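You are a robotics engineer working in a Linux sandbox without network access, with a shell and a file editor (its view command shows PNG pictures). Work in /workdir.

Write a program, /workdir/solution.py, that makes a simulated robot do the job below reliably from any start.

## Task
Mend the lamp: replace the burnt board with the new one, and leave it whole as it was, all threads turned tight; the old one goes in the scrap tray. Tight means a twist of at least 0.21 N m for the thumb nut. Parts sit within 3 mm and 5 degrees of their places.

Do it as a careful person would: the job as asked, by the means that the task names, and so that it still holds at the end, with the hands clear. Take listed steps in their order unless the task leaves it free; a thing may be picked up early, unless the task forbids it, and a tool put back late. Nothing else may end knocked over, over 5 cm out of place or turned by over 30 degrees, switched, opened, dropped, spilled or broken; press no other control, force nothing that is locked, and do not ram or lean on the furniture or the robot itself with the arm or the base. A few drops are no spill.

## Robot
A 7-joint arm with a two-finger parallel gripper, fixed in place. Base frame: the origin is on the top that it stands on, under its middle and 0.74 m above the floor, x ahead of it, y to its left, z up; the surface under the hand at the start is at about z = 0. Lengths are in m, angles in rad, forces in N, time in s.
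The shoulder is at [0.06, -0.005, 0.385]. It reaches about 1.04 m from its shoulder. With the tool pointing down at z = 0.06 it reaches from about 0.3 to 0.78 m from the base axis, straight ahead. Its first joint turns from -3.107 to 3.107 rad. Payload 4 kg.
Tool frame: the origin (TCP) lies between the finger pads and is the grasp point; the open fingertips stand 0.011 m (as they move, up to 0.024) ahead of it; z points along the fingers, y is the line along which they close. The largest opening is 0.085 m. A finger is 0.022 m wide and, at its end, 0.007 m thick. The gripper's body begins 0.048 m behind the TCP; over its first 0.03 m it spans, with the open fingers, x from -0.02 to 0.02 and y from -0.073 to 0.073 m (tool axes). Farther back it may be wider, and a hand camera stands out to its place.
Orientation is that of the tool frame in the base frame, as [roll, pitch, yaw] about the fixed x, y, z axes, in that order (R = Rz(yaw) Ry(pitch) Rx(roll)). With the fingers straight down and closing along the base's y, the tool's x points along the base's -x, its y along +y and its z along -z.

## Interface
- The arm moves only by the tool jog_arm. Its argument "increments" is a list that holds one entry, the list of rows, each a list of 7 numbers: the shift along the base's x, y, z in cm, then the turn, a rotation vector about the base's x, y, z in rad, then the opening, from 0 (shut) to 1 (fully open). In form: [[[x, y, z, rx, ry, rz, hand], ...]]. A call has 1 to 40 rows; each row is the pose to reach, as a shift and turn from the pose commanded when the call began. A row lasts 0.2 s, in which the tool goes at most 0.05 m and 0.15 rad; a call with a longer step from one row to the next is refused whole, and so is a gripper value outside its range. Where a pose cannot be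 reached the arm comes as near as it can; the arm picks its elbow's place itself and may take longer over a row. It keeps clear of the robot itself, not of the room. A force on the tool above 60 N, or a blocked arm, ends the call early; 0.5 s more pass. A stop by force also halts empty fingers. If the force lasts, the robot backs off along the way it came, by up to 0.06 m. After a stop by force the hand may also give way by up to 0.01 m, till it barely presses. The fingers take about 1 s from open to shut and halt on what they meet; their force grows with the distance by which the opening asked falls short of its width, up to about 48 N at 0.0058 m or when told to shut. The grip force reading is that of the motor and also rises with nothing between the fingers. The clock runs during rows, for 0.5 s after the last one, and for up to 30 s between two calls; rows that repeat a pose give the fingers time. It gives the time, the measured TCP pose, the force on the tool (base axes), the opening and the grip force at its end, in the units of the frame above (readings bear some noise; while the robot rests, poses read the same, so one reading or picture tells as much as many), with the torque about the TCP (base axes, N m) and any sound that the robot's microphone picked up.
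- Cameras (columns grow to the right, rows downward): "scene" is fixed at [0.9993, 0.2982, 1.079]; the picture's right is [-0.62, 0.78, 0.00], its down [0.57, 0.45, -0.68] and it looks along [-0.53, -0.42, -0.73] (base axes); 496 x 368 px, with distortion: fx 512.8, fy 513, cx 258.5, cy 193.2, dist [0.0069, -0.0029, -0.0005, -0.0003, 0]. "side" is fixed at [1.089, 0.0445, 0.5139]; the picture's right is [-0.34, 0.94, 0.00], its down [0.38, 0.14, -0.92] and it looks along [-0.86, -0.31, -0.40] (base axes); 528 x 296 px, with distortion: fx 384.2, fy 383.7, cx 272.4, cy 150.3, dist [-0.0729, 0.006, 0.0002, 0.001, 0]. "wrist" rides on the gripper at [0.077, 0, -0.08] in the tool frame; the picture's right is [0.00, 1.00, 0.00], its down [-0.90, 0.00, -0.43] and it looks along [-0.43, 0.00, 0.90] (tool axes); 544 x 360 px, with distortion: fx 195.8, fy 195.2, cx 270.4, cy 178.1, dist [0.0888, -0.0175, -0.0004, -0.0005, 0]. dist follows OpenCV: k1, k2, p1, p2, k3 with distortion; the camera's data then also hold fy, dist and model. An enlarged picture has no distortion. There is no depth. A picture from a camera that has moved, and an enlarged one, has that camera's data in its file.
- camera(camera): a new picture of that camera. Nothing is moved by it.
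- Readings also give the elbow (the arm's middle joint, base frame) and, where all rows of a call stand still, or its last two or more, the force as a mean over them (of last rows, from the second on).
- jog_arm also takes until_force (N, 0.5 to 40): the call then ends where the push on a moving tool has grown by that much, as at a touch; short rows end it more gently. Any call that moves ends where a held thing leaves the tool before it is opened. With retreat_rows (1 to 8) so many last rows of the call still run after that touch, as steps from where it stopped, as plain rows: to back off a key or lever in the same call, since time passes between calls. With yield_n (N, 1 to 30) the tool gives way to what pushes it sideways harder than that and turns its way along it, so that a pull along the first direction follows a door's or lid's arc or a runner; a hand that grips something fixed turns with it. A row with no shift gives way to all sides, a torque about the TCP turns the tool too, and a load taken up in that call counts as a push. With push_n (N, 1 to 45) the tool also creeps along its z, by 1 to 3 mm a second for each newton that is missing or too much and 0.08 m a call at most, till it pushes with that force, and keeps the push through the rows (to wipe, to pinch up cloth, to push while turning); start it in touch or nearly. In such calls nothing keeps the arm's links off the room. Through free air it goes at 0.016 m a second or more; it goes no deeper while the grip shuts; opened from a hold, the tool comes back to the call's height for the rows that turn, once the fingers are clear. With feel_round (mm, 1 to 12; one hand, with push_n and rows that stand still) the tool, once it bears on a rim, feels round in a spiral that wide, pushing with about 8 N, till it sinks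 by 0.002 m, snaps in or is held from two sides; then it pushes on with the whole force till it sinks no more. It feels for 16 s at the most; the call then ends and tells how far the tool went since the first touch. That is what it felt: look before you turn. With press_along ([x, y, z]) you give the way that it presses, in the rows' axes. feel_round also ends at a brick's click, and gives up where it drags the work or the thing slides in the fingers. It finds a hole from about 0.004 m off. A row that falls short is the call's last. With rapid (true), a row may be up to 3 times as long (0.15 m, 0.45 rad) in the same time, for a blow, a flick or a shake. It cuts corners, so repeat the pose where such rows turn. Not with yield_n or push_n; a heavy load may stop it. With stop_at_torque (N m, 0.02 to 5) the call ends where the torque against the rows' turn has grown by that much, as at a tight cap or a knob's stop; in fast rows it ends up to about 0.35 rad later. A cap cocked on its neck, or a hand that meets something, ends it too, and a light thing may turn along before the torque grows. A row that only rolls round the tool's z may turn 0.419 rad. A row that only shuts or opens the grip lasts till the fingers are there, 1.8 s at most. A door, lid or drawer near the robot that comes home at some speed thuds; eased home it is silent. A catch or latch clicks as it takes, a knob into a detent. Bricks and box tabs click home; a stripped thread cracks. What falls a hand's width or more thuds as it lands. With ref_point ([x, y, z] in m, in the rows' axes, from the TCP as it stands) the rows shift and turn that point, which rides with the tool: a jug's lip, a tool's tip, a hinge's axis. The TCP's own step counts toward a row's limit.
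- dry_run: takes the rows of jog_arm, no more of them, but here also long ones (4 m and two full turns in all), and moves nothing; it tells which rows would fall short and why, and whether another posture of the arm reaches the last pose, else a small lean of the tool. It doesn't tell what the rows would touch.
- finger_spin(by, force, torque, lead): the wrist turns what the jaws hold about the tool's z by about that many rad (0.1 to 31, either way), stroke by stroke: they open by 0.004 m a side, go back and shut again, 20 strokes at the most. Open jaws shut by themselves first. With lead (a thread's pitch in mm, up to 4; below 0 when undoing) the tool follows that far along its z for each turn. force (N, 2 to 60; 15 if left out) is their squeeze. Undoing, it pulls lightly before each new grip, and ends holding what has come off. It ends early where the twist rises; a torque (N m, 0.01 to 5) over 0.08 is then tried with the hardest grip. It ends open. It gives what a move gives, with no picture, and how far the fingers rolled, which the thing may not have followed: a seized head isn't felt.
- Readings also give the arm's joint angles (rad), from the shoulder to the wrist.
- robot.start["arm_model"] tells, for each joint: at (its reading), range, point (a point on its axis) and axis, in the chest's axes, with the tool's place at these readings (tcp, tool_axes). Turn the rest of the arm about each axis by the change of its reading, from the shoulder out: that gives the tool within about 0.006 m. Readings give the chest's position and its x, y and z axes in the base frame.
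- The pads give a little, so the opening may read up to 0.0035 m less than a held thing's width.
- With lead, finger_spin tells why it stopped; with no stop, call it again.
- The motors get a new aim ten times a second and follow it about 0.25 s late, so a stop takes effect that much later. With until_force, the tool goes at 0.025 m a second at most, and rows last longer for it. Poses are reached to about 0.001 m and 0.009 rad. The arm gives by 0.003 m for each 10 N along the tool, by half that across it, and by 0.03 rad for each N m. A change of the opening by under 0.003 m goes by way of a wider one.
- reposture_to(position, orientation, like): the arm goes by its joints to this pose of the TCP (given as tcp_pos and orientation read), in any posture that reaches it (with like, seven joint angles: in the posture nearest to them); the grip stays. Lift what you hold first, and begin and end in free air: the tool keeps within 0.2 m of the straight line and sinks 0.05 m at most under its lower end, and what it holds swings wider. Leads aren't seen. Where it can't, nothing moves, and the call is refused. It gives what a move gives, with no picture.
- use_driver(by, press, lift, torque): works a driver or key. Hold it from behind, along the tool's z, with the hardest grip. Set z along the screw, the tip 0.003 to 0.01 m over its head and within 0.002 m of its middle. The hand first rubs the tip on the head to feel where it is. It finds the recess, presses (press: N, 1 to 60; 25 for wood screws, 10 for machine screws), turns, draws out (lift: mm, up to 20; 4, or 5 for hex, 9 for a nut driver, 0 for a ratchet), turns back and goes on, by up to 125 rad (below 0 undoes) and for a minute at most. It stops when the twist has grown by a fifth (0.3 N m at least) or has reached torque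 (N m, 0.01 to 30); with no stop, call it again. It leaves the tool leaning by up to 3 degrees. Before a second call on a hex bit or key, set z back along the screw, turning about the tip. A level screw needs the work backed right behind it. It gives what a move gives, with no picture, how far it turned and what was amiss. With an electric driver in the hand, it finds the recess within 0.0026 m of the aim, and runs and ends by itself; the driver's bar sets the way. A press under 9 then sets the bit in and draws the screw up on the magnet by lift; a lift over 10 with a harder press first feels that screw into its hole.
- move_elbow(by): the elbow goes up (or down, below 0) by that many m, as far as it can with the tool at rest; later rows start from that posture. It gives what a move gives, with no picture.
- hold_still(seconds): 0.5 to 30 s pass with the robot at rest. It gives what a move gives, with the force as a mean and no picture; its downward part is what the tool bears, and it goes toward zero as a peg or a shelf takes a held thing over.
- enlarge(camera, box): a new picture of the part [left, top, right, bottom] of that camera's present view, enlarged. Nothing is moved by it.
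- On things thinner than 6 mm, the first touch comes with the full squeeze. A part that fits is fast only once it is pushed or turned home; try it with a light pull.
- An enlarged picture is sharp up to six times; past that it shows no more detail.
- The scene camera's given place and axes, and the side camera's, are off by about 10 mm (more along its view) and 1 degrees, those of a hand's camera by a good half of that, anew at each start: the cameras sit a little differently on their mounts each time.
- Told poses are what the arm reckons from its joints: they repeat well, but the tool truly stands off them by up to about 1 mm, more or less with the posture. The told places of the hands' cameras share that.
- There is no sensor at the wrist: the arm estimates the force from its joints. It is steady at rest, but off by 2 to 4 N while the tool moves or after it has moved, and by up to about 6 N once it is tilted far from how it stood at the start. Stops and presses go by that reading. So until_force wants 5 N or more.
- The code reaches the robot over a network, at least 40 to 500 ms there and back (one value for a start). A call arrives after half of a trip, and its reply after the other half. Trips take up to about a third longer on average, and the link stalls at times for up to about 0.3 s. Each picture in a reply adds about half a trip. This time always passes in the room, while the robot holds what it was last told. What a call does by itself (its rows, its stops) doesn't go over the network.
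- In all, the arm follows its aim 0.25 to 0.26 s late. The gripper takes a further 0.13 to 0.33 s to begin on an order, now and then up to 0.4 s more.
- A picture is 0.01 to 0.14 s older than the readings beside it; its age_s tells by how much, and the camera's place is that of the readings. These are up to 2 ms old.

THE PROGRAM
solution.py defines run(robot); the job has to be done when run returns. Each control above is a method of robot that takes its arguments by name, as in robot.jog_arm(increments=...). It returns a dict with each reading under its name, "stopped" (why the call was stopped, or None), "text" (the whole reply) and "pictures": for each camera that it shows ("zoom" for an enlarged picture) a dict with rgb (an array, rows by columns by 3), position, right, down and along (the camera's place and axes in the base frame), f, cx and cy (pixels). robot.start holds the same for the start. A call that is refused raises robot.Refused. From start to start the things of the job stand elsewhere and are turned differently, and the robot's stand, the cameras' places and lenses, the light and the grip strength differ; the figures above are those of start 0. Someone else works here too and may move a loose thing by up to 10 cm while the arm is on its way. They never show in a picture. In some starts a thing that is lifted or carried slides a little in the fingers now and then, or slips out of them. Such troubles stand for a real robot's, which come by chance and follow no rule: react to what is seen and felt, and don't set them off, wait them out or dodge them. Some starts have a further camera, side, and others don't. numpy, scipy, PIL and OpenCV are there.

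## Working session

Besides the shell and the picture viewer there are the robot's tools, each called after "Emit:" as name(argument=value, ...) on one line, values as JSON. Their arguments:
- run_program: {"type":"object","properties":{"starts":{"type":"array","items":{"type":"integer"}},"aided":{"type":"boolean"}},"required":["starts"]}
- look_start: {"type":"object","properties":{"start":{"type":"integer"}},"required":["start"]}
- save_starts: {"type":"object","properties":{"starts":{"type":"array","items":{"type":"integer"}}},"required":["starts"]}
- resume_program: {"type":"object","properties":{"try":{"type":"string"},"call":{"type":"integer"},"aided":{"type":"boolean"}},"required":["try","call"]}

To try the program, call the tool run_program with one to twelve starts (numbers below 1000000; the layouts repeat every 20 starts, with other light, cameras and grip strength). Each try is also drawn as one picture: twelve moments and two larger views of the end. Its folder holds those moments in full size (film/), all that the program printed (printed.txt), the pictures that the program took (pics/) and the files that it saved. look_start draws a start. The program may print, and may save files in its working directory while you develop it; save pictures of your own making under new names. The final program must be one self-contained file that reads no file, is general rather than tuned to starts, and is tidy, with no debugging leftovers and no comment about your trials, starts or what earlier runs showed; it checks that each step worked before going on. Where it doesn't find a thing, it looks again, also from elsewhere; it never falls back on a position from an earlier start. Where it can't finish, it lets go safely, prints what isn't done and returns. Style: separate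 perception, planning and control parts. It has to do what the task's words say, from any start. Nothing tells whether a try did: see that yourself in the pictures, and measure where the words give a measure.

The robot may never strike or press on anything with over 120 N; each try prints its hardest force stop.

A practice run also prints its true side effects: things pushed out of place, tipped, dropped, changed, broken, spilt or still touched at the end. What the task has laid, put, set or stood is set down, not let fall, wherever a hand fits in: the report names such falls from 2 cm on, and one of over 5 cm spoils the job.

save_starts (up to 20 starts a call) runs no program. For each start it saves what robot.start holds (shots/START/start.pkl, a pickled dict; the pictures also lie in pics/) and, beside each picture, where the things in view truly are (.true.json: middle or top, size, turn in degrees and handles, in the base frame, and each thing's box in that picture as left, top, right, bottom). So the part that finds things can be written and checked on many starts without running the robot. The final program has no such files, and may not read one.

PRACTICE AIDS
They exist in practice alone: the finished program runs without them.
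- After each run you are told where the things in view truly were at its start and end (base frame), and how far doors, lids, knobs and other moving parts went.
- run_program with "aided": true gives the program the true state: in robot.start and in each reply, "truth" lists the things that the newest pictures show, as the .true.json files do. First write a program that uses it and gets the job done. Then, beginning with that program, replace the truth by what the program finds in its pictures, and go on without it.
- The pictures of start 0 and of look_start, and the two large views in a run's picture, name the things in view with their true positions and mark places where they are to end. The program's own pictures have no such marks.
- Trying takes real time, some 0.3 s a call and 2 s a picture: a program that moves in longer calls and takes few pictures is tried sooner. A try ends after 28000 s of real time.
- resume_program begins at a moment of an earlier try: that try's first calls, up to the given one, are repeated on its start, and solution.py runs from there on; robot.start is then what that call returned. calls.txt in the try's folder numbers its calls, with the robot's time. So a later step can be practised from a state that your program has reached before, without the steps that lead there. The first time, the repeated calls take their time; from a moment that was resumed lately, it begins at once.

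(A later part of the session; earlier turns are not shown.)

```bash
cd /workdir && cat src/40_planning.py src/50_control.py
```

```text
# ======================================================================================
# Planning: reach, grasps, goals and routes
# ======================================================================================

SHOULDER = np.array([0.06, 0.0, 0.385])
UPPER_ARM, FOREARM, HAND_LENGTH = 0.4208, 0.3143, 0.3095
TIP_GAP = 2.5 * MM
SAFE_HEIGHT = 0.38


def azimuth(point):
    return bearing(np.asarray(point) - SHOULDER)


def radius(point):
    return np.linalg.norm(np.asarray(point)[..., :2] - SHOULDER[:2], axis=-1)


def posture(tool):
    """The joint angles that reach a tool pose with the elbow up, or None if there are none."""
    wrist = tool[:3, 3] - HAND_LENGTH * tool[:3, 2] - SHOULDER
    span, out = np.linalg.norm(wrist), np.linalg.norm(wrist[:2])
    if not 0.243 < span < 0.722 or out < 0.15:
        return None
    bend = np.arccos((span ** 2 - UPPER_ARM ** 2 - FOREARM ** 2) / (2 * UPPER_ARM * FOREARM))
    lift = np.arctan2(out, wrist[2]) - np.arctan2(FOREARM * np.sin(bend), UPPER_ARM + FOREARM * np.cos(bend))
    hand = (turn(Z * bearing(wrist)) @ turn(Y * (lift + bend))).T @ tool[:3, :3] @ np.diag([-1, -1, 1])
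    sign = 1 if hand[0, 2] >= 0 else -1
    twist, pitch = np.arctan2(sign * hand[1, 2], sign * hand[0, 2]), sign * np.arccos(np.clip(hand[2, 2], -1, 1))
    roll = np.arctan2(hand[1, 0] - hand[0, 1], hand[0, 0] + hand[1, 1])
    if abs(pitch) > 1.9 or abs(roll) > 2.3:
        return None
    return [bearing(wrist), lift, 0.0, bend, -twist, pitch, wrap(twist - roll)]


def polar(tool):
    """A tool pose about the first joint: azimuth, radius, height, roll from outward, and tilt."""
    around = azimuth(tool[:3, 3])
    local = turn(-Z * around) @ tool[:3, :3]
    tilt = unit(np.cross(-Z, local[:, 2])) * angle_between(-Z, local[:, 2])
    return np.r_[around, radius(tool[:3, 3]), tool[2, 3], bearing(turn(-tilt) @ local[:, 0]), tilt]


def from_polar(values):
    around, out, z, roll = values[:4]
    rotation = turn(Z * around) @ turn(values[4:]) @ hand_pose((0, 0, 0), roll)[:3, :3]
    return pose(SHOULDER * (1, 1, 0) + out * heading(around) + z * Z, rotation)


def outward(yaw, point):
    """Of a line's two directions, the one that points away from the robot."""
    return yaw if np.cos(yaw - azimuth(point)) >= 0 else wrap(yaw + np.pi)


def lying(thing):
    """A frame in the thing's middle, x along it and z up as it lies, with its width and half height."""
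    axes, half = thing.pose[:3, :3], thing.shape.half
    if thing.shape.round and abs(axes[2, 2]) < 0.7:
        along = axes[:, 2]
        up, width, drop = unit(Z - along * along[2]), 2 * half[0], half[0]
    else:
        along, top = axes[:, 0], 2 if abs(axes[2, 2]) >= abs(axes[2, 1]) else 1
        up, width, drop = axes[:, top] * np.sign(axes[2, top]), 2 * half[3 - top], half[top]
    return pose(thing.pose[:3, 3], np.column_stack([along, np.cross(up, along), up])), width, drop


def grasps(thing):
    """Ways to take a thing across its width, as (cost, tool pose); a plain one from above is cheapest."""
    frame, width, drop = lying(thing)
    reach = fingertip_reach(width)
    standing_nut = thing.shape.round and abs(thing.pose[2, 2]) >= 0.7
    yaws = np.arange(12) * np.pi / 6 if standing_nut else (0, np.pi)
    offsets = [x for x in np.arange(-5, 6) * 0.015 if abs(x) <= max(thing.shape.half[0] - 0.019, 0)]
    for yaw, offset, lean in itertools.product(yaws, offsets, np.array([0, -10, 10, -20, 20, 28, 36, 44, 52]) * DEG):
        height = TIP_GAP - drop + reach * np.cos(lean) + 0.011 * abs(np.sin(lean))
        tool = frame @ hand_pose(heading(yaw) * (offset - (reach - 6 * MM) * np.sin(lean)) + height * Z, yaw, lean)
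        yield 12 * abs(offset) + abs(lean), tool


def push_points(thing):
    """Places along a thing's lower edges to push it at, as (point, direction, cost)."""
    frame, width, drop = lying(thing)
    half_length = thing.shape.half[0]
    offsets = [x for x in (0, 0.02, -0.02, 0.04, -0.04) if abs(x) < half_length]
    for side in (-1, 1):
        spots = [((x, side * width / 2, -drop), Y, 8 * abs(x)) for x in offsets] + [((side * half_length, 0, -drop), X, 0.3)]
        for point, axis, cost in spots:
            yield np.maximum(apply(frame, point), (-np.inf, -np.inf, 0)), unit(-side * frame[:3, :3] @ axis * (1, 1, 0)), cost


def overhead(tool):
    """An easy pose high above the bench, on the way to or from a tool pose."""
    around, out, _, roll = polar(tool)[:4]
    return from_polar([min(around, 1.5), np.clip(out, 0.38, 0.6), SAFE_HEIGHT, np.clip(roll, -2, 2), 0, 0, 0])


class Planner:
    """Holds what is known of the workplace and finds room in it."""

    def __init__(self):
        self.terrain, self.lamp, self.things = Terrain(), None, []

    def solids(self, without=None):
        base = [] if self.lamp is None else [apply(self.lamp, solid) for solid in BASE_SOLIDS]
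        return STAND_SOLIDS + base + [s for t in self.others(without) for s in t.solids()]

    def others(self, thing):
        return [other for other in self.things if other is not thing and other.pose is not None]

    def lamp_solids(self, without):
        """The lamp as it stands: its base and whatever is on it."""
        base = [apply(self.lamp, solid) for solid in BASE_SOLIDS]
        return base + [s for t in self.others(without) if t.pose[2, 3] > BASE_HALF[2] for s in t.solids()]

    def could_rest(self, thing, place):
        """Whether a thing at this place would touch something and sink into nothing."""
        points = apply(place, box_points(-thing.shape.half, thing.shape.half, 0.008) if not thing.shape.round else
                       np.concatenate([thing.shape.corners, np.zeros((1, 3))]))
        bodies = [(self.lamp, solid) for solid in BASE_SOLIDS[:2]]
        for other in self.others(thing):
            bodies += [(other.pose, solid) for solid in (other.shape.solids if other.shape is TRAY else [other.shape.corners])]
        gap = min(points[:, 2].min(), *(box_distance(apply(inverse(p), points), solid).min() for p, solid in bodies))
        to_studs = min(box_distance(apply(inverse(self.lamp), points), solid).min() for solid in BASE_SOLIDS[2:])
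        return gap > -4 * MM and min(gap, to_studs) < 6 * MM

    def surface(self, without=None):
        return self.terrain.surface(self.solids(without))

    def headroom(self, surface, points):
        return (points[..., 2] - self.terrain.at(surface, points)).min(-1)

    def fits(self, tool, opening, surface, margin=1 * MM):
        """Whether the hand reaches this pose from a little above and meets nothing there."""
        return (self.headroom(surface, apply(tool, hand_points(opening))) > margin
                and posture(tool) is not None and posture(shifted(tool, 0.04 * Z)) is not None)

    def opening_for(self, tool, width, surface):
        """The widest approach opening that has room, or None."""
        openings = (min(width + play, FULL_OPENING) for play in (0.022, 0.012))
        return next((opening for opening in openings if self.fits(tool, opening, surface)), None)

    def viewpoint(self, target, yaw, away):
        """A free pose that points at the target from about that far, with the wrist bent."""
        surface = ndimage.maximum_filter(self.surface(), 5)
        sideways = np.cross(heading(azimuth(target)), Z)
        for extra, lean in itertools.product(np.arange(9) * 0.04, np.array([0, -10, 10, -20, 20, -30, 30, 40, 50]) * DEG):
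            rotation = turn(sideways * lean) @ hand_pose((0, 0, 0), yaw)[:3, :3]
            tool = pose(target - (away + extra) * rotation[:, 2], rotation)
            if self.fits(tool, FULL_OPENING, surface, 0.015) and abs(posture(tool)[5]) > 0.55:
                return tool
        raise Trouble("there is no place to look from")

    def laying(self, thing, grip, goals, surface, limit=np.inf):
        """The cheapest goal at which a thing held at grip (tool frame) can be let go, as (cost, goal)."""
        best, release = (limit, None), lying(thing)[1] + 0.012
        for cost, goal in goals:
            if cost >= best[0]:
                break
            tool = goal @ inverse(grip)
            cost += 0.1 * abs(polar(tool)[3])
            if cost < best[0] and self.fits(tool, release, surface, -1.5 * MM):
                best = cost, goal
        return best

    def taking(self, thing, goals, limit=np.inf):
        """The cheapest grasp within the cost limit that also serves one of the goals.

        Returns (tool pose, opening), or None.
        """
        surface, width = self.surface(thing), lying(thing)[1]
        options = sorted(((cost + 0.05 * abs(polar(tool)[3]), tool) for cost, tool in grasps(thing) if cost <= limit),
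                         key=lambda option: option[0])
        best, best_cost = None, np.inf
        for cost, tool in options:
            opening = cost < best_cost and self.opening_for(tool, width, surface)
            if opening:
                rest, goal = self.laying(thing, inverse(tool) @ thing.pose, goals, surface, best_cost - cost)
                if goal is not None:
                    best, best_cost = (tool, opening), cost + rest
        return best

    def seat_goals(self, thing):
        turns = np.arange(12) * np.pi / 6 if thing.shape.round else (0, np.pi)
        costs = [0.0 if thing.shape.round or thing.shape.face or not angle else 1.0 for angle in turns]
        return [(cost, turned(thing.seat, Z * angle)) for cost, angle in zip(costs, turns)]

    def tray_goals(self, thing, tray):
        level = TRAY_FLOOR - tray.shape.half[2] + lying(thing)[2]
        attitude = inverse(lying(thing)[0]) @ thing.pose
        goals = [(10 * np.hypot(x, y), tray.pose @ flat_pose(x, y, level, yaw) @ attitude)
                 for x, y, yaw in itertools.product((0, -0.01, 0.01), (0, -0.008, 0.008), (0, np.pi))]
        return sorted(goals, key=lambda goal: goal[0])

    def parking_goals(self, thing, attitude=np.eye(3), count=150):
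        """Free places on the bench near the lamp, in easy reach and away from its edge, as (cost, pose)."""
        terrain, shape = self.terrain, thing.shape
        reserved = [s for t in self.things if t is not thing and t.spot is not None for s in t.solids(t.spot)]
        surface = terrain.surface(self.solids(thing) + reserved)
        room = ndimage.distance_transform_edt(terrain.bench & (surface == 0)) * terrain.CELL
        brink = ndimage.distance_transform_edt(terrain.bench | (terrain.height > 0)) * terrain.CELL
        turns = (0,) if shape.round else np.arange(-2, 4) * np.pi / 6
        level = resting_height(shape, attitude)
        spots = box_points((-0.42, -0.3, level), (0.42, 0.3, level), 0.015)
        places = np.tile(np.eye(4), (len(turns), len(spots), 1, 1))
        places[..., :3, :3] = np.array([turn(Z * angle) @ attitude for angle in turns])[:, None]
        places[..., :3, 3] = spots
        places = self.lamp @ places.reshape(-1, 4, 4)
        outline, centres = apply_all(places, border_points(*shape.half[:2], 0.02)), places[:, :3, 3]
        space = np.minimum(terrain.at(room, outline).min(1), terrain.at(room, centres))
        home = thing.seat[:3, 3]
        crossed = np.mean([terrain.at((surface > 0) & (surface < 0.035), outline + s * (home - centres)[:, None]).mean(1)
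                           for s in (0.25, 0.5)], axis=0)
        costs = (2 * np.linalg.norm(centres - home, axis=1) + 0.1 * np.abs(np.repeat(turns, len(spots))) + 0.5 * crossed
                 + 6 * np.maximum(0.055 - space, 0) + 3 * np.maximum(np.abs(radius(centres) - 0.5) - 0.12, 0)
                 + 4 * np.maximum((0.12 if shape.round else 0.06) - terrain.at(brink, outline).min(1), 0))
        order = [i for i in np.argsort(costs) if space[i] >= 0.032 and 0.31 < radius(centres[i]) < 0.7]
        wide = ndimage.maximum_filter(surface, 5)
        goals = []
        for i in order:
            frame, width, drop = lying(Thing(thing.name, shape, places[i]))
            plain = hand_pose(centres[i] + Z * (0.027 - drop), outward(bearing(frame[:3, 0]), centres[i]))
            if self.fits(plain, min(width + 0.022, FULL_OPENING), wide):
                turnings = np.arange(-3, 3) * np.pi / 3 if shape.round else (0, np.pi)
                goals += [(costs[i], turned(places[i], Z * angle)) for angle in turnings]
            if len(goals) >= count:
                break
        return goals

    def awkwardness(self, thing, surface):
        """The cost of the handiest grasp that has room, or more if there is none."""
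        options = sorted(grasps(thing), key=lambda option: option[0])
        cost = next((cost for cost, tool in options if self.opening_for(tool, lying(thing)[1], surface)), 2.0)
        return cost + abs(radius(thing.pose[:3, 3]) - 0.5)

    def nudge(self, thing):
        """A push with shut fingers that slides a thing to where it is easier to take.

        Returns the tool's poses at the start and the end and where the thing should then be, or None.
        """
        surface, others, pushes = self.surface(), self.surface(thing), []
        present = self.awkwardness(thing, others)
        for (contact, direction, cost), travel in itertools.product(push_points(thing), (0.04, 0.07)):
            outcome = Thing(thing.name, thing.shape, shifted(thing.pose, travel * direction))
            swept = np.concatenate([apply(shifted(thing.pose, share * travel * direction), thing.shape.body) for share in (0.5, 1)])
            if self.headroom(others, swept) > -4 * MM and self.terrain.at(self.terrain.bench, swept).mean() > 0.8:
                gain = present - self.awkwardness(outcome, others)
                if gain > 0.02:
                    pushes.append((cost - gain, contact, direction, travel, outcome.pose))
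        for _, contact, direction, travel, outcome in sorted(pushes, key=lambda push: push[0]):
            stances = itertools.product(np.array([0, 15, -15, 25, -25, 35, -33, 45, 52]) * DEG, np.arange(2, 8) * 0.008, (0, 0.6, -0.6))
            for lean, gap, swing in stances:
                tip = contact - gap * direction + Z * (4 * MM + 0.011 * abs(np.sin(lean)))
                start = hand_pose(tip, azimuth(tip) + swing, lean) @ pose(-fingertip_reach(0.0) * Z)
                end = shifted(start, (gap - 0.01 + travel) * direction)
                if self.fits(start, 0.0, surface) and self.fits(end, 0.0, others):
                    return start, end, outcome
        return None

    def route(self, start, end, body, carried=None):
        """Waypoints round the first joint that keep the body's points (tool frame) over everything.

        A carried thing is kept low and over the bench.
        """
        surface = ndimage.maximum_filter(self.surface(carried), 7)
        first, last = polar(start), polar(end)
        count = 3 + int(distance(start, end) / 0.012 + np.abs(last - first)[3:].sum() / 0.1)
        shares, stride = np.linspace(0, 1, count)[:, None], 2 if carried else 3
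        options = []
        for bulge in np.array([0, 1, -1, 2, -2, 3.5, -3.5]) * min(0.04, distance(start, end) / 5):
            steps = first + shares * (last - first)
            steps[:, 1] += bulge * np.sin(np.pi * shares[:, 0])
            if carried:
                steps[:, 2] = min(first[2], last[2])
            points = apply_all(np.array([from_polar(step) for step in steps]), body)
            needed = steps[:, 2] + (0.012 if carried else 0.014) - self.headroom(surface, points)
            steps[:, 2] = np.maximum(steps[:, 2], ndimage.maximum_filter1d(np.minimum(needed, SAFE_HEIGHT), 2 * stride + 1))
            poses = [from_polar(step) for step in steps]
            cost = steps[:, 2].max() + steps[:, 2].mean() + 0.3 * abs(bulge) + np.mean([posture(p) is None for p in poses])
            cost += 3 * np.mean(needed > SAFE_HEIGHT)
            if carried:
                cost += 1 - self.terrain.at(self.terrain.bench, np.array(poses)[:, :3, 3]).mean()
            options.append((cost, poses))
        poses = min(options, key=lambda option: option[0])[1]
        return poses[:-1:stride] + poses[-1:]


# ======================================================================================
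# Control
# ======================================================================================

class Arm:
    """Moves the arm through poses and keeps its latest readings."""

    ROW_TIME, MOST_ROWS = 0.2, 38

    def __init__(self, robot):
        self.robot = robot
        self.read(robot.start)
        self.opening = min(self.width, FULL_OPENING)

    def read(self, reply):
        self.tool = pose(reply["tcp_pos"], Rotation.from_euler("xyz", reply["orientation"]).as_matrix())
        self.width, self.joints = reply["gripper_width"], np.array(reply["joint angles"])
        self.force, self.moment = np.array(reply["force"]), np.array(reply["moment"])
        return reply["stopped"]

    def jog(self, twists, **options):
        """Runs rows of (shift, turn) from the commanded pose. Returns whether a stop asked for came."""
        rows = [[*(100 * float(v) for v in t[:3]), *(float(v) for v in t[3:]), float(self.opening / FULL_OPENING)] for t in twists]
        try:
            stopped = self.read(self.robot.jog_arm(increments=[rows], **options))
        except self.robot.Refused as refusal:
            raise Trouble(f"a move was refused: {refusal}")
        if stopped and "left the tool" in stopped:
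            raise Trouble("the thing slipped out of the fingers")
        if stopped and not options:
            raise Trouble(f"the arm was stopped: {stopped}")
        return bool(stopped)

    def follow(self, poses, speed=0.15, **options):
        """Goes through the poses in straight steps; the last row is repeated so that the arm is at rest."""
        steps, previous = [], self.tool
        for goal in poses:
            shift, swing = goal[:3, 3] - previous[:3, 3], turn_between(previous, goal)
            count = int(max(np.linalg.norm(shift) / (speed * self.ROW_TIME), np.linalg.norm(swing) / 0.125)) + 1
            steps += [moved(previous, np.r_[shift, swing] * (k + 1) / count, np.eye(3)) for k in range(count)]
            previous = goal
        while steps:
            twists = [np.r_[step[:3, 3] - self.tool[:3, 3], turn_between(self.tool, step)] for step in steps[:self.MOST_ROWS]]
            count = next((k for k, twist in enumerate(twists) if k and np.linalg.norm(twist[3:]) > 2.8), len(twists))
            if np.linalg.norm(twists[0][:3]) > 0.048 or np.linalg.norm(twists[0][3:]) > 0.148:
                raise Trouble("the arm fell short of its path")
            if self.jog(twists[:count] + [twists[count - 1]], **options):
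                return True
            steps = steps[count:]
        return False

    def error(self, goal):
        """How far the tool is off a pose, as the shift of a point a bar's half length from the TCP."""
        return distance(self.tool, goal) + 0.08 * np.linalg.norm(turn_between(self.tool, goal))

    def settle(self, goal, tolerance=0.4 * MM):
        for _ in range(3):
            if self.error(goal) > tolerance:
                self.follow([goal], 0.08)
        if self.error(goal) > 5 * MM:
            raise Trouble("the arm does not reach its aim")

    def shift(self, vector, speed=0.08, **options):
        return self.follow([shifted(self.tool, vector)], speed, **options)

    def feel(self, vector, force=6.0):
        """Moves slowly till the tool meets something. Returns whether it did."""
        return self.shift(vector, 0.02, until_force=force)

    def set_opening(self, opening):
        if abs(opening - self.opening) > 1e-4:
            self.opening = opening
            self.jog([np.zeros(6)] * 2)

    def roll(self, angle, rise=0.0, step=0.3, **options):
        """Turns about the upright through the TCP, anticlockwise from above."""
        count = int(abs(angle) / step) + 1
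        return self.jog([np.r_[0, 0, rise, 0, 0, angle] * (k + 1) / count for k in range(count)], **options)

    def strain(self, angle):
        """Turns a little about the upright and stays there. Returns the moment about it."""
        self.jog([np.r_[0, 0, 0, 0, 0, angle]] * 3)
        return self.moment[2]

    def feel_round(self, width):
        """Spirals the held part on what it bears on till it sinks."""
        self.jog([np.zeros(6)] * 3, push_n=10, feel_round=width / MM, press_along=[0, 0, -1])

    def reposture(self, goal):
        angles = Rotation.from_matrix(goal[:3, :3]).as_euler("xyz")
        try:
            self.read(self.robot.reposture_to(position=goal[:3, 3].tolist(), orientation=angles.tolist(),
                                              like=[float(q) for q in posture(goal)]))
        except self.robot.Refused as refusal:
            raise Trouble(f"the arm cannot change its posture: {refusal}")

    def askew(self):
        """Turning the hand swings the elbow aside; this tells whether it has strayed by more than that."""
        return abs(self.joints[2] + 0.45 * polar(self.tool)[3]) > 0.55 or abs(self.joints[4]) > 1.5
```

```bash
cd /workdir && cat src/70_job.py
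```

```text
# ======================================================================================
# The job
# ======================================================================================

class Workman:
    """Finds, takes, carries and lays down things, and checks each of these steps."""

    def __init__(self, robot):
        self.robot, self.arm, self.cameras, self.plan = robot, Arm(robot), Cameras(robot), Planner()
        self.held, self.grip = None, None

    # ---- getting about

    def travel(self, goal):
        """Goes to a tool pose: up as far as needed, round, and down."""
        arm, body = self.arm, hand_points(round(self.arm.width, 3))
        if self.held:
            body = np.concatenate([body, apply(self.grip, self.held.shape.body)])
        if arm.error(goal) > 0.01:
            route = self.plan.route(arm.tool, goal, body, self.held)
            arm.follow(route[:1] + route + route[-1:], 0.14 if self.held else 0.2)
        arm.follow([goal], 0.1)

    def go(self, goal):
        """Travels to a tool pose; with an empty hand, a posture that has strayed is first set right."""
        if not self.held and self.arm.askew():
            with contextlib.suppress(Trouble):
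                self.travel(overhead(self.arm.tool))
            if self.arm.tool[2, 3] > SAFE_HEIGHT - 0.03:
                self.arm.reposture(overhead(goal))
        self.travel(goal)

    def look(self):
        """A wrist picture; with an empty hand it also adds to the map."""
        view = self.cameras.wrist(self.arm.width)
        if not self.held and self.plan.lamp is not None:
            self.plan.terrain.carve(view)
        return view

    def look_at(self, target, yaw, away):
        """Goes to look at a point, coming nearer as the map shows room for it."""
        self.arm.set_opening(FULL_OPENING)
        view = None
        for _ in range(4):
            goal = self.plan.viewpoint(target, yaw, away)
            if view is not None and np.linalg.norm(goal[:3, 3] - target) > np.linalg.norm(self.arm.tool[:3, 3] - target) - 0.02:
                break
            self.go(goal)
            view = self.look()
        return view

    def detail(self, thing, view):
        """The view itself, or a close-up for a small thing."""
        return self.cameras.close_up(thing.solids()[0], self.arm.width) if thing.shape.round else view

    # ---- finding things

    def seated(self, thing):
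        """Whether a part is in its place in the lamp; a nut may still stand on top of its thread."""
        if thing.seat is None or thing.pose is None:
            return False
        offset = inverse(thing.seat) @ thing.pose
        slack = THREAD_TURNS * THREAD_PITCH if thing.shape.round else 0
        return (np.linalg.norm(offset[:2, 3]) < 2.5 * MM and -3 * MM < offset[2, 3] < slack + 3 * MM
                and offset[2, 2] > np.cos(5 * DEG) and (thing.shape.round or abs(offset[0, 0]) > np.cos(3 * DEG)))

    def accept(self, thing, sighting):
        """Takes a sighting as the thing's pose, keeping its ends as they were."""
        place = sighting.pose
        if thing.pose is not None and place[:3, 0] @ thing.pose[:3, 0] < 0:
            place = place @ pose(rotation=turn(Z * np.pi))
        thing.pose = place
        if rests_on_bench(thing.shape, place):
            self.plan.terrain.explain(apply(place, thing.shape.corners))

    def elsewhere(self, thing, mapped=True):
        """A test for positions on the bench that no other thing of the same colour accounts for."""
        terrain = self.plan.terrain
        near_bench = ndimage.maximum_filter(terrain.bench, 13)

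        def allowed(positions):
            free = terrain.at(near_bench, positions) | (not mapped)
            for other in self.plan.things:
                if other is not thing and other.pose is not None and other.shape.tint == thing.shape.tint:
                    free &= np.linalg.norm(positions - other.pose[:3, 3], axis=1) > 0.017
            return free
        return allowed

    def confirm(self, thing, view):
        level = thing.pose[2, 2] > np.cos(0.2 * DEG) or rests_on_bench(thing.shape, thing.pose)
        on_thread = thing.shape.round and thing.handled and self.seated(thing)
        return confirm(thing.shape, thing.pose, [self.detail(thing, view)], level and not on_thread)

    def viewing_yaw(self, thing):
        centre = thing.pose[:3, 3]
        along = self.plan.lamp[:3, 0] if thing.shape.round else thing.pose[:3, 0]
        return outward(bearing(along), centre)

    def hunt(self, thing):
        """Searches for a thing: round where it was, then where the fixed cameras point, then all along the bench."""
        def stations():
            if thing.pose is not None:
                yield thing.pose[:3, 3] * (1, 1, 0)
            allowed = self.elsewhere(thing, mapped=False)
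            hints = [hint for view in self.cameras.room() for hint in search(thing.shape, [view], allowed=allowed, count=1)]
            yield from (place[:3, 3] for place, score in sorted(hints, key=lambda hint: -hint[1]) if score > 0.45)
            yield from apply(self.plan.lamp, [(x, 0, 0) for x in (0, -0.3, 0.3)])

        for target in stations():
            views = []
            for swing in (-1.3, 0, 1.3):
                with contextlib.suppress(Trouble):
                    views.append(self.look_at(target, azimuth(target) + swing, 0.22))
            sighting = recognise(thing.shape, views, self.elsewhere(thing), anyhow=thing.handled) if views else best_of([])
            if sighting.quality > SURE:
                return self.accept(thing, sighting)
        raise GiveUp(f"the {thing.name} is nowhere to be seen")

    def locate(self, thing):
        """Finds a thing from close by."""
        for _ in range(3):
            if thing.pose is not None:
                view = self.look_at(thing.pose[:3, 3], self.viewing_yaw(thing), 0.16 if thing.shape is TRAY else 0.1)
                sighting = self.confirm(thing, view)
                if sighting.quality > SURE:
                    return self.accept(thing, sighting)
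            self.hunt(thing)
        raise Trouble(f"the {thing.name} cannot be made out")

    # ---- taking and laying down

    def close_on(self, thing):
        self.arm.set_opening(0.0)
        if abs(self.arm.width - lying(thing)[1] + 1 * MM) > 5 * MM:
            raise Trouble(f"the fingers did not close on the {thing.name}")

    def approach(self, thing, tool, opening):
        """Brings the open fingers round a thing, after a last look at it from just above."""
        arm, planned = self.arm, inverse(thing.pose) @ tool
        arm.set_opening(opening)
        self.go(shifted(tool, 0.035 * Z))
        sighting = self.confirm(thing, self.look())
        if sighting.quality < LIKELY:
            raise Trouble(f"the {thing.name} is no longer where it was")
        self.accept(thing, sighting)
        if not thing.handled and self.seated(thing) and not thing.shape.face:
            thing.seat = flat_pose(*thing.pose[:2, 3], thing.seat[2, 3], bearing(thing.pose[:3, 0]))
        thing.handled = True
        tool = pose(at_height(thing.pose @ planned, tool[2, 3])[:3, 3], tool[:3, :3] if thing.shape.round else (thing.pose @ planned)[:3, :3])
        arm.settle(shifted(tool, 0.03 * Z), 1 * MM)
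        if arm.follow([shifted(tool, 1 * MM * Z)], 0.025, until_force=9):
            raise Trouble(f"the fingers met something beside the {thing.name}")
        arm.settle(tool, 0.6 * MM)

    def hold(self, thing):
        self.held, self.grip = thing, inverse(self.arm.tool) @ thing.pose
        self.grip[1, 3] = 0

    def take(self, thing, tool, opening):
        """Grips a thing and lifts it free."""
        on_studs = self.seated(thing) and not thing.shape.face
        self.approach(thing, tool, opening)
        if on_studs and thing.shape.round:
            self.unscrew(thing)
        else:
            self.close_on(thing)
            self.hold(thing)
        bottom = apply(self.arm.tool @ self.grip, thing.shape.corners)[:, 2].min()
        if self.arm.feel(Z * (STUD_TOP + 6 * MM - bottom if on_studs else 0.014), 16):
            raise Trouble(f"the {thing.name} is caught")
        self.check_grip()

    def check_grip(self):
        """Measures where the held thing sits in the fingers. Returns whether it could be seen."""
        thing, tool = self.held, self.arm.tool
        thing.pose = tool @ self.grip
        if self.arm.width < 0.008:
            raise Trouble(f"the {thing.name} is gone from the fingers")
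        sighting = find_in_hand(thing.shape, thing.pose, self.detail(thing, self.look()), tool)
        if sighting.quality > LIKELY:
            thing.pose, self.grip = sighting.pose, inverse(tool) @ sighting.pose
        return sighting.quality > LIKELY

    def let_go(self):
        thing = self.held
        thing.pose = self.arm.tool @ self.grip
        self.arm.set_opening(min(self.arm.width + 0.013, FULL_OPENING))
        self.held = None
        self.arm.shift(0.035 * Z)

    def height_over(self, goal):
        return (self.arm.tool @ self.grip)[2, 3] - goal[2, 3]

    def lay(self, goals):
        """Carries the held thing to the best of the goals and sets it down there."""
        thing = self.held
        goal = self.plan.laying(thing, self.grip, goals, self.plan.surface(thing))[1]
        if goal is None:
            raise Trouble(f"the {thing.name} cannot be set down as it is held")
        if thing.seat is not None and distance(goal, thing.seat) < 1 * MM:
            return self.insert(goal)
        self.go(shifted(goal, 0.014 * Z) @ inverse(self.grip))
        self.check_grip()
        self.arm.settle(shifted(goal, 0.012 * Z) @ inverse(self.grip), 2.5 * MM)
        if not self.arm.feel(-0.022 * Z) or self.height_over(goal) > 8 * MM:
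            raise Trouble(f"the {thing.name} did not come down where it should")
        self.let_go()
        thing.pose = goal

    def insert(self, seat):
        """Threads the held part onto its studs or pins, and lowers it into its seat."""
        arm, thing = self.arm, self.held
        entry = (PIN_TOP if thing.shape.face else STUD_TOP) - seat[2, 3] + thing.shape.half[2]
        home = (THREAD_TURNS * THREAD_PITCH if thing.shape.round else 0) + 2 * MM
        hover = shifted(seat, Z * (entry + 6 * MM))
        for attempt in range(4):
            self.go(hover @ inverse(self.grip))
            if not self.check_grip() and attempt:
                break
            arm.settle(hover @ inverse(self.grip))
            arm.feel(-Z * (self.height_over(seat) - home + 5 * MM))
            if self.height_over(seat) > home and attempt:
                arm.feel_round(3 * MM)
            if self.height_over(seat) > home:
                arm.feel(-Z * (self.height_over(seat) - home + 5 * MM), 7)
            if self.height_over(seat) <= home:
                self.let_go()
                thing.pose = at_height(seat, thing.pose[2, 3] if thing.shape.round else seat[2, 3])
                return
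            arm.shift(Z * (entry + 6 * MM - self.height_over(seat)), 0.04)
        raise Trouble(f"the {thing.name} does not go into its seat")

    def recover(self):
        """Leaves the hand empty and clear after a step that went wrong."""
        arm, thing = self.arm, self.held
        if thing and arm.width > 0.008:
            with contextlib.suppress(Trouble):
                arm.feel(0.02 * Z, 16)
                self.lay(self.plan.parking_goals(thing))
        if self.held:
            with contextlib.suppress(Trouble):
                if arm.width > 0.008:
                    arm.feel(-Z * arm.tool[2, 3])
            thing.pose, self.held = arm.tool @ self.grip, None
        with contextlib.suppress(Trouble):
            arm.set_opening(min(arm.width + 0.013, FULL_OPENING) if arm.width > 0.008 else 0.0)
            arm.shift(0.05 * Z, 0.05)

    def push_nearer(self, thing):
        push = self.plan.nudge(thing)
        if push is None:
            raise Trouble(f"the {thing.name} is out of reach")
        start, end = push
        self.arm.set_opening(0.0)
        self.go(shifted(start, 0.03 * Z))
        if not self.arm.follow([start], 0.025, until_force=9):
            self.arm.follow([end], 0.025, until_force=20)
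        self.arm.shift(0.04 * Z)
        thing.pose = shifted(thing.pose, 0.6 * (end[:3, 3] - start[:3, 3]))

    def bring(self, thing, goals, arrived, limit=np.inf):
        """Moves a thing to one of goals() till arrived(), by way of the bench if no one grasp serves."""
        for _ in range(8):
            try:
                self.locate(thing)
                if arrived():
                    return
                targets = goals()
                grasp = self.plan.taking(thing, targets, limit)
                if grasp is None:
                    targets = self.plan.parking_goals(thing)
                    grasp = self.plan.taking(thing, targets)
                if grasp is None:
                    self.push_nearer(thing)
                else:
                    self.take(thing, *grasp)
                    self.lay(targets)
            except Trouble as trouble:
                print(f"Trying again: {trouble}.")
                self.recover()
        raise GiveUp(f"the {thing.name} could not be put where it belongs")

    # ---- thumb nuts

    STROKE = 1.85

    def regrip(self, nut, swing):
        """Lets go of a nut on its stud and takes it again, the hand swung that far from outward."""
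        arm, centre = self.arm, nut.pose[:3, 3]
        goal = hand_pose(centre + Z * (TIP_GAP + 0.5 * MM - nut.shape.half[2] + fingertip_reach(0.028)), azimuth(centre) + swing)
        arm.set_opening(0.037)
        arm.roll(swing - polar(arm.tool)[3], step=0.4)
        arm.settle(goal, 0.8 * MM)
        self.close_on(nut)

    def stroke(self, nut, angle, **options):
        """Turns the gripped nut, following its thread. Returns whether a stop ended the stroke."""
        before = polar(self.arm.tool)[3]
        room = nut.seat[2, 3] - nut.pose[2, 3]
        stopped = self.arm.roll(angle, max(angle / (2 * np.pi) * THREAD_PITCH, min(room, 0)), **options)
        rise = (polar(self.arm.tool)[3] - before) / (2 * np.pi) * THREAD_PITCH
        nut.pose = shifted(nut.pose, Z * max(rise, min(room, 0)))
        return stopped

    def unscrew(self, nut):
        """Turns a nut till a light pull finds it free, and ends holding it."""
        for _ in range(2 * THREAD_TURNS + 6):
            self.regrip(nut, -self.STROKE)
            self.stroke(nut, 2 * self.STROKE)
            if nut.pose[2, 3] - nut.seat[2, 3] > (THREAD_TURNS - 0.8) * THREAD_PITCH:
                self.hold(nut)
                if not self.arm.feel(7 * MM * Z):
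                    return
                self.held = None
                self.arm.settle(nut.pose @ inverse(self.grip), 1.5 * MM)
        raise Trouble(f"the {nut.name} does not come off")

    def tighten(self, nut):
        """Screws a nut down and returns the twist that it stood, measured on a fresh grip."""
        arm = self.arm
        self.approach(nut, *self.plan.taking(nut, [(0, nut.pose)]))
        for _ in range(2 * THREAD_TURNS + 6):
            self.regrip(nut, self.STROKE)
            if self.stroke(nut, -2 * self.STROKE, step=0.25, stop_at_torque=0.2):
                self.regrip(nut, 0.5)
                resting = arm.moment[2]
                if self.stroke(nut, -1.0, step=0.04, stop_at_torque=1.5 * TIGHT_TORQUE):
                    twist = abs(arm.moment[2] - resting)
                    arm.set_opening(0.04)
                    arm.shift(0.035 * Z)
                    return twist
        raise Trouble(f"the {nut.name} does not come tight")


class LampJob:
    """The repair, step by step."""

    def __init__(self, robot):
        self.robot, self.man = robot, Workman(robot)
        self.plan = self.man.plan
        self.nuts = [Thing(name, NUT) for name in ("first thumb nut", "second thumb nut")]
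        self.covers = [Thing("shield", SHIELD), Thing("window", WINDOW), Thing("reflector", REFLECTOR)]
        self.burnt, self.new = Thing("burnt board", BURNT_BOARD), Thing("new board", NEW_BOARD)
        self.tray = Thing("scrap tray", TRAY)
        self.plan.things = [*self.covers, *self.nuts, self.burnt, self.new, self.tray]

    def steps(self):
        yield "find the lamp", self.find_lamp, ()
        yield "find the new board and the scrap tray", self.find_the_rest, ()
        for thing in self.nuts + self.covers:
            yield f"take off the {thing.name}", self.take_off, (thing,)
        yield "put the burnt board in the scrap tray", self.scrap, ()
        for thing in [self.new] + self.covers[::-1]:
            yield f"fit the {thing.name}", self.fit, (thing,)
        for nut in self.nuts:
            yield f"screw the {nut.name} tight", self.fasten, (nut,)

    def lamp_hints(self):
        """Where the lamp may be: by the pictures at the start, by new ones, and lastly all round the front."""
        cameras, pictures = self.man.cameras, self.robot.start["pictures"]
        views = [cameras.wrist_view(p, self.man.arm.width) if name == "wrist" else View(p) for name, p in pictures.items()]
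        for _ in range(2):
            hints = [hint for view in views for hint in search(SHIELD, [view], SEAT_HEIGHT[SHIELD], count=1)]
            yield from (place[:3, 3] for place, score in sorted(hints, key=lambda hint: -hint[1]) if score > 0.45)
            views = cameras.room()
        yield from (SHOULDER + 0.42 * heading(angle) for angle in (0, 0.6, -0.6))

    def find_lamp(self):
        """Finds the lamp, and calibrates the wrist camera and maps the bench from views round it."""
        man, arm = self.man, self.man.arm
        arm.shift(Z * max(SAFE_HEIGHT + 0.02 - arm.tool[2, 3], 0), 0.15)
        for hint in self.lamp_hints():
            above = from_polar([azimuth(hint), np.clip(radius(hint), 0.3, 0.6), SAFE_HEIGHT, 0, 0, 0, 0])
            arm.reposture(above)
            views = [man.look()]
            found = search(SHIELD, views, SEAT_HEIGHT[SHIELD], count=1)
            if found and found[0][1] > 0.5 and examine(SHIELD, found[0][0], views, LEVEL).quality > LIKELY:
                break
        else:
            raise GiveUp("the lamp is nowhere to be seen")
        centre = found[0][0][:3, 3]
        along, out = outward(bearing(found[0][0][:3, 0]), centre), azimuth(centre)
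        for z, yaw in ((SAFE_HEIGHT, out + 1.5), (0.18, out + 1.5), (0.16, along), (0.18, out - 1.5), (SAFE_HEIGHT, out - 1.5)):
            arm.follow([hand_pose((*centre[:2], z), yaw)], 0.2)
            views.append(man.look())
        lamp, man.cameras.mount_error, support = calibrate(views, flat_pose(*centre[:2], 0, along))
        if support < SURE:
            raise GiveUp("the lamp cannot be measured")
        man.cameras.tone = np.median([view.tone for view in views], axis=0)
        self.plan.lamp = lamp
        for view in views:
            view.pose = view.told @ man.cameras.mount_error
            self.plan.terrain.carve(view)
        self.plan.terrain.explain(apply(lamp, np.concatenate(BASE_SOLIDS)))
        for thing, x in zip([*self.covers, self.burnt, self.new, *self.nuts], (0, 0, 0, 0, 0, STUD_X, -STUD_X)):
            thing.seat = lamp @ pose((x, 0, SEAT_HEIGHT[thing.shape]))
            thing.pose = None if thing is self.new else thing.seat
        self.survey = views

    def find_the_rest(self):
        """Finds the new board and the tray before anything is taken apart, and sets parking spots aside."""
        for thing in (self.new, self.tray):
            sighting = recognise(thing.shape, self.survey, self.man.elsewhere(thing))
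            if sighting.quality > LIKELY:
                self.man.accept(thing, sighting)
            else:
                self.man.hunt(thing)
        for thing in self.covers + self.nuts:
            goals = self.plan.parking_goals(thing, count=1)
            if not goals:
                raise GiveUp(f"there is no room to lay the {thing.name} down")
            thing.spot = goals[0][1]

    def take_off(self, thing):
        self.man.bring(thing, lambda: self.plan.parking_goals(thing), lambda: thing.pose[2, 3] < 0.04)
        thing.spot = None

    def scrap(self):
        def in_tray():
            return np.all(np.abs(apply(inverse(self.tray.pose), self.burnt.solids()[0])) < TRAY.half + (0, 0, 0.01))

        self.man.locate(self.tray)
        self.man.bring(self.burnt, lambda: self.plan.tray_goals(self.burnt, self.tray), in_tray)

    def fit(self, thing):
        self.man.bring(thing, lambda: self.plan.seat_goals(thing), lambda: self.man.seated(thing), limit=0.4)

    def fasten(self, nut):
        for _ in range(3):
            self.fit(nut)
            try:
                twist = self.man.tighten(nut)
                self.man.locate(nut)
                if self.man.seated(nut) and nut.pose[2, 3] < nut.seat[2, 3] + 2 * MM:
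                    return print(f"The {nut.name} is tight at {twist:.2f} N m.")
            except Trouble as trouble:
                print(f"Trying again: {trouble}.")
                self.man.recover()
        raise GiveUp(f"the {nut.name} does not come tight")

    def withdraw(self):
        arm = self.man.arm
        if self.man.held:
            self.man.recover()
        with contextlib.suppress(Trouble):
            arm.set_opening(max(arm.opening, min(arm.width + 0.013, FULL_OPENING)))
            arm.shift(Z * max(0.28 - arm.tool[2, 3], 0), 0.1)


def run(robot):
    job = LampJob(robot)
    steps = list(job.steps())
    for number, (_, action, arguments) in enumerate(steps):
        try:
            action(*arguments)
        except (Trouble, GiveUp) as reason:
            job.withdraw()
            print(f"Stopped, because {reason}. Not done: {'; '.join(step[0] for step in steps[number:])}.")
            return
    job.withdraw()
    print("The lamp is mended and the burnt board is in the scrap tray.")
```

```bash
cd /workdir && cat src/95_dev.py dev.py build.py bench.py t9.py exp.py; ls runs
```

```text
import pickle, time, traceback, os
np.set_printoptions(precision=4, suppress=True, linewidth=200)
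_S = dict(n=0, t=0.0, truth=None, log=[], job=None)
def _d(p):
    return 'None' if p is None else '(%.1f %.1f %.1f y%.1f t%.1f)' % (*(p[:3, 3] * 1000), bearing(p[:3, 0]) / DEG, angle_between(p[:3, 2], Z) / DEG)
_print = print
_LOG = []
def _say(*a): _LOG.append('[%d %.0fs] ' % (_S['n'], _S['t']) + ' '.join(map(str, a)))
def print(*a):
    _say('PRINT', *a); _S.setdefault('said', []).append(' '.join(map(str, a))[:110])
class _Proxy:
    def __init__(s, r): s._r = r; s.start = r.start; s.Refused = r.Refused
    def __getattr__(s, name):
        f = getattr(s._r, name)
        def call(**k):
            _S['n'] += 1
            r = f(**k); _S['t'] = r.get('t', _S['t'])
            if r.get('truth'): _S['truth'] = r['truth']
            extra = [l[:160] for l in r['text'].split('\n') if any(w in l for w in ('sound', 'heard', 'out of reach', 'fell short', 'microphone'))]
            if r.get('stopped') or extra: _say('   ', name, {a: b for a, b in k.items() if a != 'increments'}, (r.get('stopped') or '')[:90], extra, 'z%.1f' % (r['tcp_pos'][2] * 1000), 'F', r['force'], 'Mz', r['moment'][2], 'w', r['gripper_width'])
            return r
        return call
def _true(shape, p):
    names = {NEW_BOARD: 'board', BURNT_BOARD: 'burnt board', REFLECTOR: 'reflector', WINDOW: 'lamp window', SHIELD: 'amber shield', NUT: 'thumb nut', TRAY: '-'}
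    c = [t for t in _S['truth'] or [] if t['name'] == names[shape]]
    if not c or p is None: return ''
    t = min(c, key=lambda t: np.linalg.norm(t['centre'] - p[:3, 3]))
    return 'err %s yaw %.1f true tilt %s' % (np.round((p[:3, 3] - t['centre']) * 1000, 1), (bearing(p[:3, 0]) / DEG - t['yaw'] + 90) % 180 - 90, t.get('tilt'))
def _name(shape): return [k for k, v in globals().items() if v is shape][0]
def _wrapf(name):
    f = globals()[name]
    def g(shape, *a, **k):
        r = f(shape, *a, **k)
        _say('  ', name, _name(shape), _d(r.pose), 'q%.2f' % r.quality, _true(shape, r.pose), ('from ' + _d(a[0])) if name != 'recognise' else '')
        _S['log'].append((_S['n'], name, _name(shape), a[0] if name != 'recognise' else None, r.pose, r.quality, _S['job'].man.arm.width, _S['truth']))
        return r
    globals()[name] = g
for _n in ('confirm', 'recognise', 'find_in_hand'): _wrapf(_n)
def _wrapm(cls, name, after=None):
    f = getattr(cls, name)
    def g(self, *a, **k):
        if name != 'check_grip': _say(name, *[x.name if isinstance(x, Thing) else _d(x) if isinstance(x, np.ndarray) and x.shape == (4, 4) else round(x, 3) if isinstance(x, float) else '' for x in a], 'q', _S['job'].man.arm.joints.round(1))
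        r = f(self, *a, **k)
        if after: _say('   ->', after(self, r))
        return r
    setattr(cls, name, g)
for _n in ('hunt', 'take', 'insert', 'recover', 'push_nearer', 'unscrew', 'tighten'): _wrapm(Workman, _n)
_wrapm(Workman, 'check_grip', lambda s, r: 'grip x%.1f y%.1f z%.1f pitch %.1f w%.4f' % (*(s.grip[:3, 3] * 1000), np.degrees(np.arctan2(s.grip[0, 2], -s.grip[2, 2])), s.arm.width))
_wrapm(LampJob, 'find_lamp', lambda s, r: (_d(s.plan.lamp), _true(SHIELD, s.covers[0].pose), (s.man.cameras.mount_error[:3, 3] * 1000).round(1), (Rotation.from_matrix(s.man.cameras.mount_error[:3, :3]).as_rotvec() / DEG).round(2), s.man.cameras.tone))
_wrapm(LampJob, 'find_the_rest', lambda s, r: [(t.name[:8], _d(inverse(s.plan.lamp) @ (t.pose if t.spot is None else t.spot))) for t in s.plan.things if t is not s.burnt])
_init = LampJob.__init__
def _init2(self, robot): _init(self, robot); _S['job'] = self
LampJob.__init__ = _init2
def _dump():
    j = _S['job']; t = j.plan.terrain
    pickle.dump(dict(log=_S['log'], err=j.man.cameras.mount_error, tone=j.man.cameras.tone, lamp=j.plan.lamp, height=t.height.astype(np.float16), bench=t.bench, things=[(x.name, x.pose, x.seat, x.spot) for x in j.plan.things]), open('state.pkl', 'wb'))
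_run = run
def run(robot):
    t0 = time.time()
    try: _run(_Proxy(robot))
    except Exception: _say(traceback.format_exc()); _print(traceback.format_exc()[-600:])
    _dump(); _say('end; real %.0f s' % (time.time() - t0)); open('log.txt', 'w').write('\n'.join(_LOG) + '\n'); _print(len(_S.get('said', [])), 'lines; last:', ' | '.join(_S.get('said', [])[-3:]))
import subprocess,json,pickle,glob,os,time
subprocess.run(['python3','/workdir/build.py','/workdir/tmp/core.py'])
import sys; sys.path.insert(0,'/workdir/tmp')
from core import *
from mont import mont
np.set_printoptions(precision=4,suppress=True,linewidth=180)
MOUNT=pose((0.077,0,-0.08),Rotation.from_matrix(np.array([[0,1,0],[-0.9021,0,-0.4315],[-0.4315,0,0.9021]]).T).as_matrix())
def loadpic(path):
    d=json.load(open(path[:-4]+'.json')); d['rgb']=cv2.imread(path)[:,:,::-1].copy(); return d
def load(path,err=np.eye(4),opening=None):
    v=View(loadpic(path))
    if 'wrist' in path or opening is not None:
        v.pose=v.told@err; v.tool=v.told@inverse(MOUNT)
        if opening is not None: v.hide([apply(v.tool,s) for s in finger_solids(opening)])
    return v
def draw(v,things,k=2,shade=True):
    im=v.rgb[:,:,::-1].copy()
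    if shade: im=im*(0.6+0.4*v.open[:,:,None])+np.array([40,0,40])*(1-v.open[:,:,None])
    im=cv2.resize(np.clip(im,0,255).astype(np.uint8),None,fx=k,fy=k,interpolation=cv2.INTER_CUBIC)
    for sh,pl in things:
        idx,px,n,o=visible_wires(sh,pl,v)
        for p,oo in zip(px,o): cv2.circle(im,tuple(int(round(c)) for c in ((p+0.5)*k-0.5)*8),8,(0,255,0) if oo else (255,255,0),-1,cv2.LINE_AA,3)
    return im
def desc(p):
    return 'p=%s yaw=%.2f tilt=%.2f'%(np.round(p[:3,3]*1000,2),bearing(p[:3,0])/DEG,angle_between(p[:3,2],Z)/DEG)
def twist(p): return np.r_[p[:3,3]*1000,Rotation.from_matrix(p[:3,:3]).as_rotvec()/DEG].round(2)
import core
class Run:
    def __init__(s,name):
        s.dir=glob.glob(f'/workdir/runs/{name}*')[0]; s.st=pickle.load(open(s.dir+'/state.pkl','rb')); s.log=s.st['log']; s.lamp=s.st['lamp']
    def path(s,n):
        if not hasattr(s,'pm'):
            calls=[int(l.split()[0]) for l in open(s.dir+'/calls.txt') if l.split()[-1] in ('camera','enlarge')]
            fs=sorted((f for f in glob.glob(s.dir+'/pics/*.png') if not os.path.basename(f).startswith('000_')),key=lambda f:int(os.path.basename(f).split('_')[0]))
            if len(calls)!=len(fs): print('picture count differs',len(calls),len(fs))
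            s.pm=dict(zip(calls[-len(fs):],fs))
        return s.pm[max(k for k in s.pm if k<=n)]
    def view(s,n,w=0.085):
        p=s.path(n); v=View(loadpic(p),s.st['tone'] if ('wrist' in p or 'zoom' in p) else None)
        if 'wrist' in p or 'zoom' in p:
            v.pose=v.told@s.st['err']; v.tool=v.told@inverse(WRIST_MOUNT); v.hide([apply(v.tool,x) for x in finger_solids(w)])
        return v
    def entry(s,n): return [e for e in s.log if e[0]==n][-1]
    def show(s,n,k=1):
        e=s.entry(n); v=s.view(n,e[6]); return draw(v,[(getattr(core,e[2]),e[4])] if e[4] is not None else [],k)
    def planner(s):
        P=Planner(); P.lamp=s.lamp; P.terrain.height=s.st['height'].astype(np.float32); P.terrain.bench=s.st['bench']
        sh={'shield':SHIELD,'window':WINDOW,'reflector':REFLECTOR,'burnt board':BURNT_BOARD,'new board':NEW_BOARD,'scrap tray':TRAY}
        for n,p,seat,spot in s.st['things']:
            t=Thing(n,sh.get(n,NUT),p,seat); t.spot=spot; P.things.append(t)
        return P
    def map(s,k=3):
        P=s.planner(); h=P.surface(); im=cv2.applyColorMap((h/0.29*255).astype(np.uint8),cv2.COLORMAP_TURBO); im[(h==0)&P.terrain.bench]=(200,200,200); im[(h==0)&~P.terrain.bench]=(90,160,90)
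        im=im[60:320,40:380][::-1,::-1]; return cv2.resize(im,None,fx=k,fy=k,interpolation=cv2.INTER_NEAREST)
def true_pose(e):
    names={'NEW_BOARD':'board','BURNT_BOARD':'burnt board','REFLECTOR':'reflector','WINDOW':'lamp window','SHIELD':'amber shield','NUT':'thumb nut'}
    c=[t for t in e[7] or [] if t['name']==names.get(e[2])]
    if not c or e[4] is None: return None
    return min(c,key=lambda t:np.linalg.norm(t['centre']-e[4][:3,3]))
import glob,sys
dev='--dev' in sys.argv
src=''.join(open(f).read() for f in sorted(glob.glob('/workdir/src/*.py')) if dev or 'dev' not in f)
out=[a for a in sys.argv[1:] if not a.startswith('--')]
open(out[0] if out else '/workdir/solution.py','w').write(src.rstrip()+'\n')
from dev import *
import multiprocessing as mp
def collect(r):
    R=Run(r); out=[]; seen_false=False
    for e in R.log:
        if e[1] not in('confirm','find_in_hand'): continue
        t=true_pose(e)
        if t is None or np.linalg.norm(t['centre']-e[3][:3,3])>0.012 or (t.get('tilt') or 0)>20: continue
        out.append((e,t))
    return R,out[:60]
def work(r):
    R,items=collect(r); res=[]; rng=np.random.default_rng(0)
    for e,t in items:
        sh=getattr(core,e[2]); v=R.view(e[0],e[6]); g=e[3]
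        if e[1]=='confirm' and angle_between(g[:3,2],Z)>0.01 and not sh.round: g=flat_pose(*g[:2,3],t['centre'][2],bearing(g[:3,0]))
        row=[r,e[0],e[1],e[2]]
        for k in range(2):
            if e[1]=='confirm':
                gg=g if k==0 else moved(g,np.r_[rng.uniform(-1,1,2)*((4,4) if sh.round else (15,3))*MM,0,0,0,rng.uniform(-2,2)*DEG],g[:3,:3])
                s=confirm(sh,gg,[v],not(sh.round and g[2,3]>0.114))
            else:
                gg=g if k==0 else moved(g,np.r_[rng.uniform(-1,1)*(4 if sh.round else 10)*MM,0,rng.uniform(-4,0)*MM,0,rng.uniform(-6,6)*DEG,0],v.tool[:3,:3])
                s=find_in_hand(sh,gg,v,v.tool)
            row+=[s.quality,np.linalg.norm(s.pose[:3,3]-t['centre'])*1000+(0 if sh.round else abs(angle_between(s.pose[:3,2],Z)/DEG-(t.get('tilt') or 0)))]
        neg=moved(g,np.r_[0.05*(1 if sh.round else 1.2),0.0 if k else 0.0,0,0,0,0],g[:3,:3])
        row.append(confirm(sh,neg,[v],True).quality if e[1]=='confirm' else 0)
        res.append(row)
    return res
if __name__=='__main__':
    runs=sys.argv[1:] or ['014_start%d'%s for s in (0,2,3,4,5,6,8,9,16)]
    with mp.Pool(2) as p: res=sum(p.map(work,runs),[])
    pickle.dump(res,open('tmp/bench.pkl','wb'))
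    for key in sorted({(r[2],r[3]) for r in res}):
        a=np.array([r[4:] for r in res if (r[2],r[3])==key])
        print('%-13s%-12s n%3d q min/10/50 %s err 50/90/max %s | pert q10 %.2f bad %d | neg max %.2f'%(*key,len(a),np.percentile(a[:,0],[0,10,50]).round(2),np.percentile(a[:,1],[50,90,100]).round(1),np.percentile(a[:,2],10),((a[:,3]>4)|(a[:,2]<.5)).sum(),a[:,4].max()))
    print(' '.join('%s:%d(%s q%.2f e%.1f)'%(r[0][4:],r[1],r[3][:3],r[4],r[5]) for r in res if r[4]<0.6 or r[5]>4)[:1500])
from dev import *
# usage: t9.py run:call run:call ...
ims=[];cache={}
for a in sys.argv[1:]:
    r,n=a.split(':'); n=int(n)
    R=cache.setdefault(r,None) or Run(r); cache[r]=R
    try: im=R.show(n)
    except IndexError: im=draw(R.view(n),[],1)
    cv2.putText(im,a,(5,20),0,0.6,(0,255,255),1); ims.append(im)
c=4 if len(ims)>9 else 3 if len(ims)>4 else 2
mont(ims,'tmp/m.png',c,(476,320) if c==4 else (620,410))
import sys,subprocess
# usage: exp.py script.py  -> solution.py = core + script
subprocess.run(['python3','build.py','tmp/core.py'])
open('solution.py','w').write(open('tmp/core.py').read()+'\n\n'+open(sys.argv[1]).read())
002_start0
003_start0
004_start0
005_start0
006_start0
007_start0
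008_start0
009_start0
010_start0
011_start0
012_start0
013_start0
013_start2
013_start8
014_start0
014_start1
014_start13
014_start16
014_start2
014_start3
014_start4
014_start5
014_start6
014_start7
014_start8
014_start9
015_start6
016_start3
```

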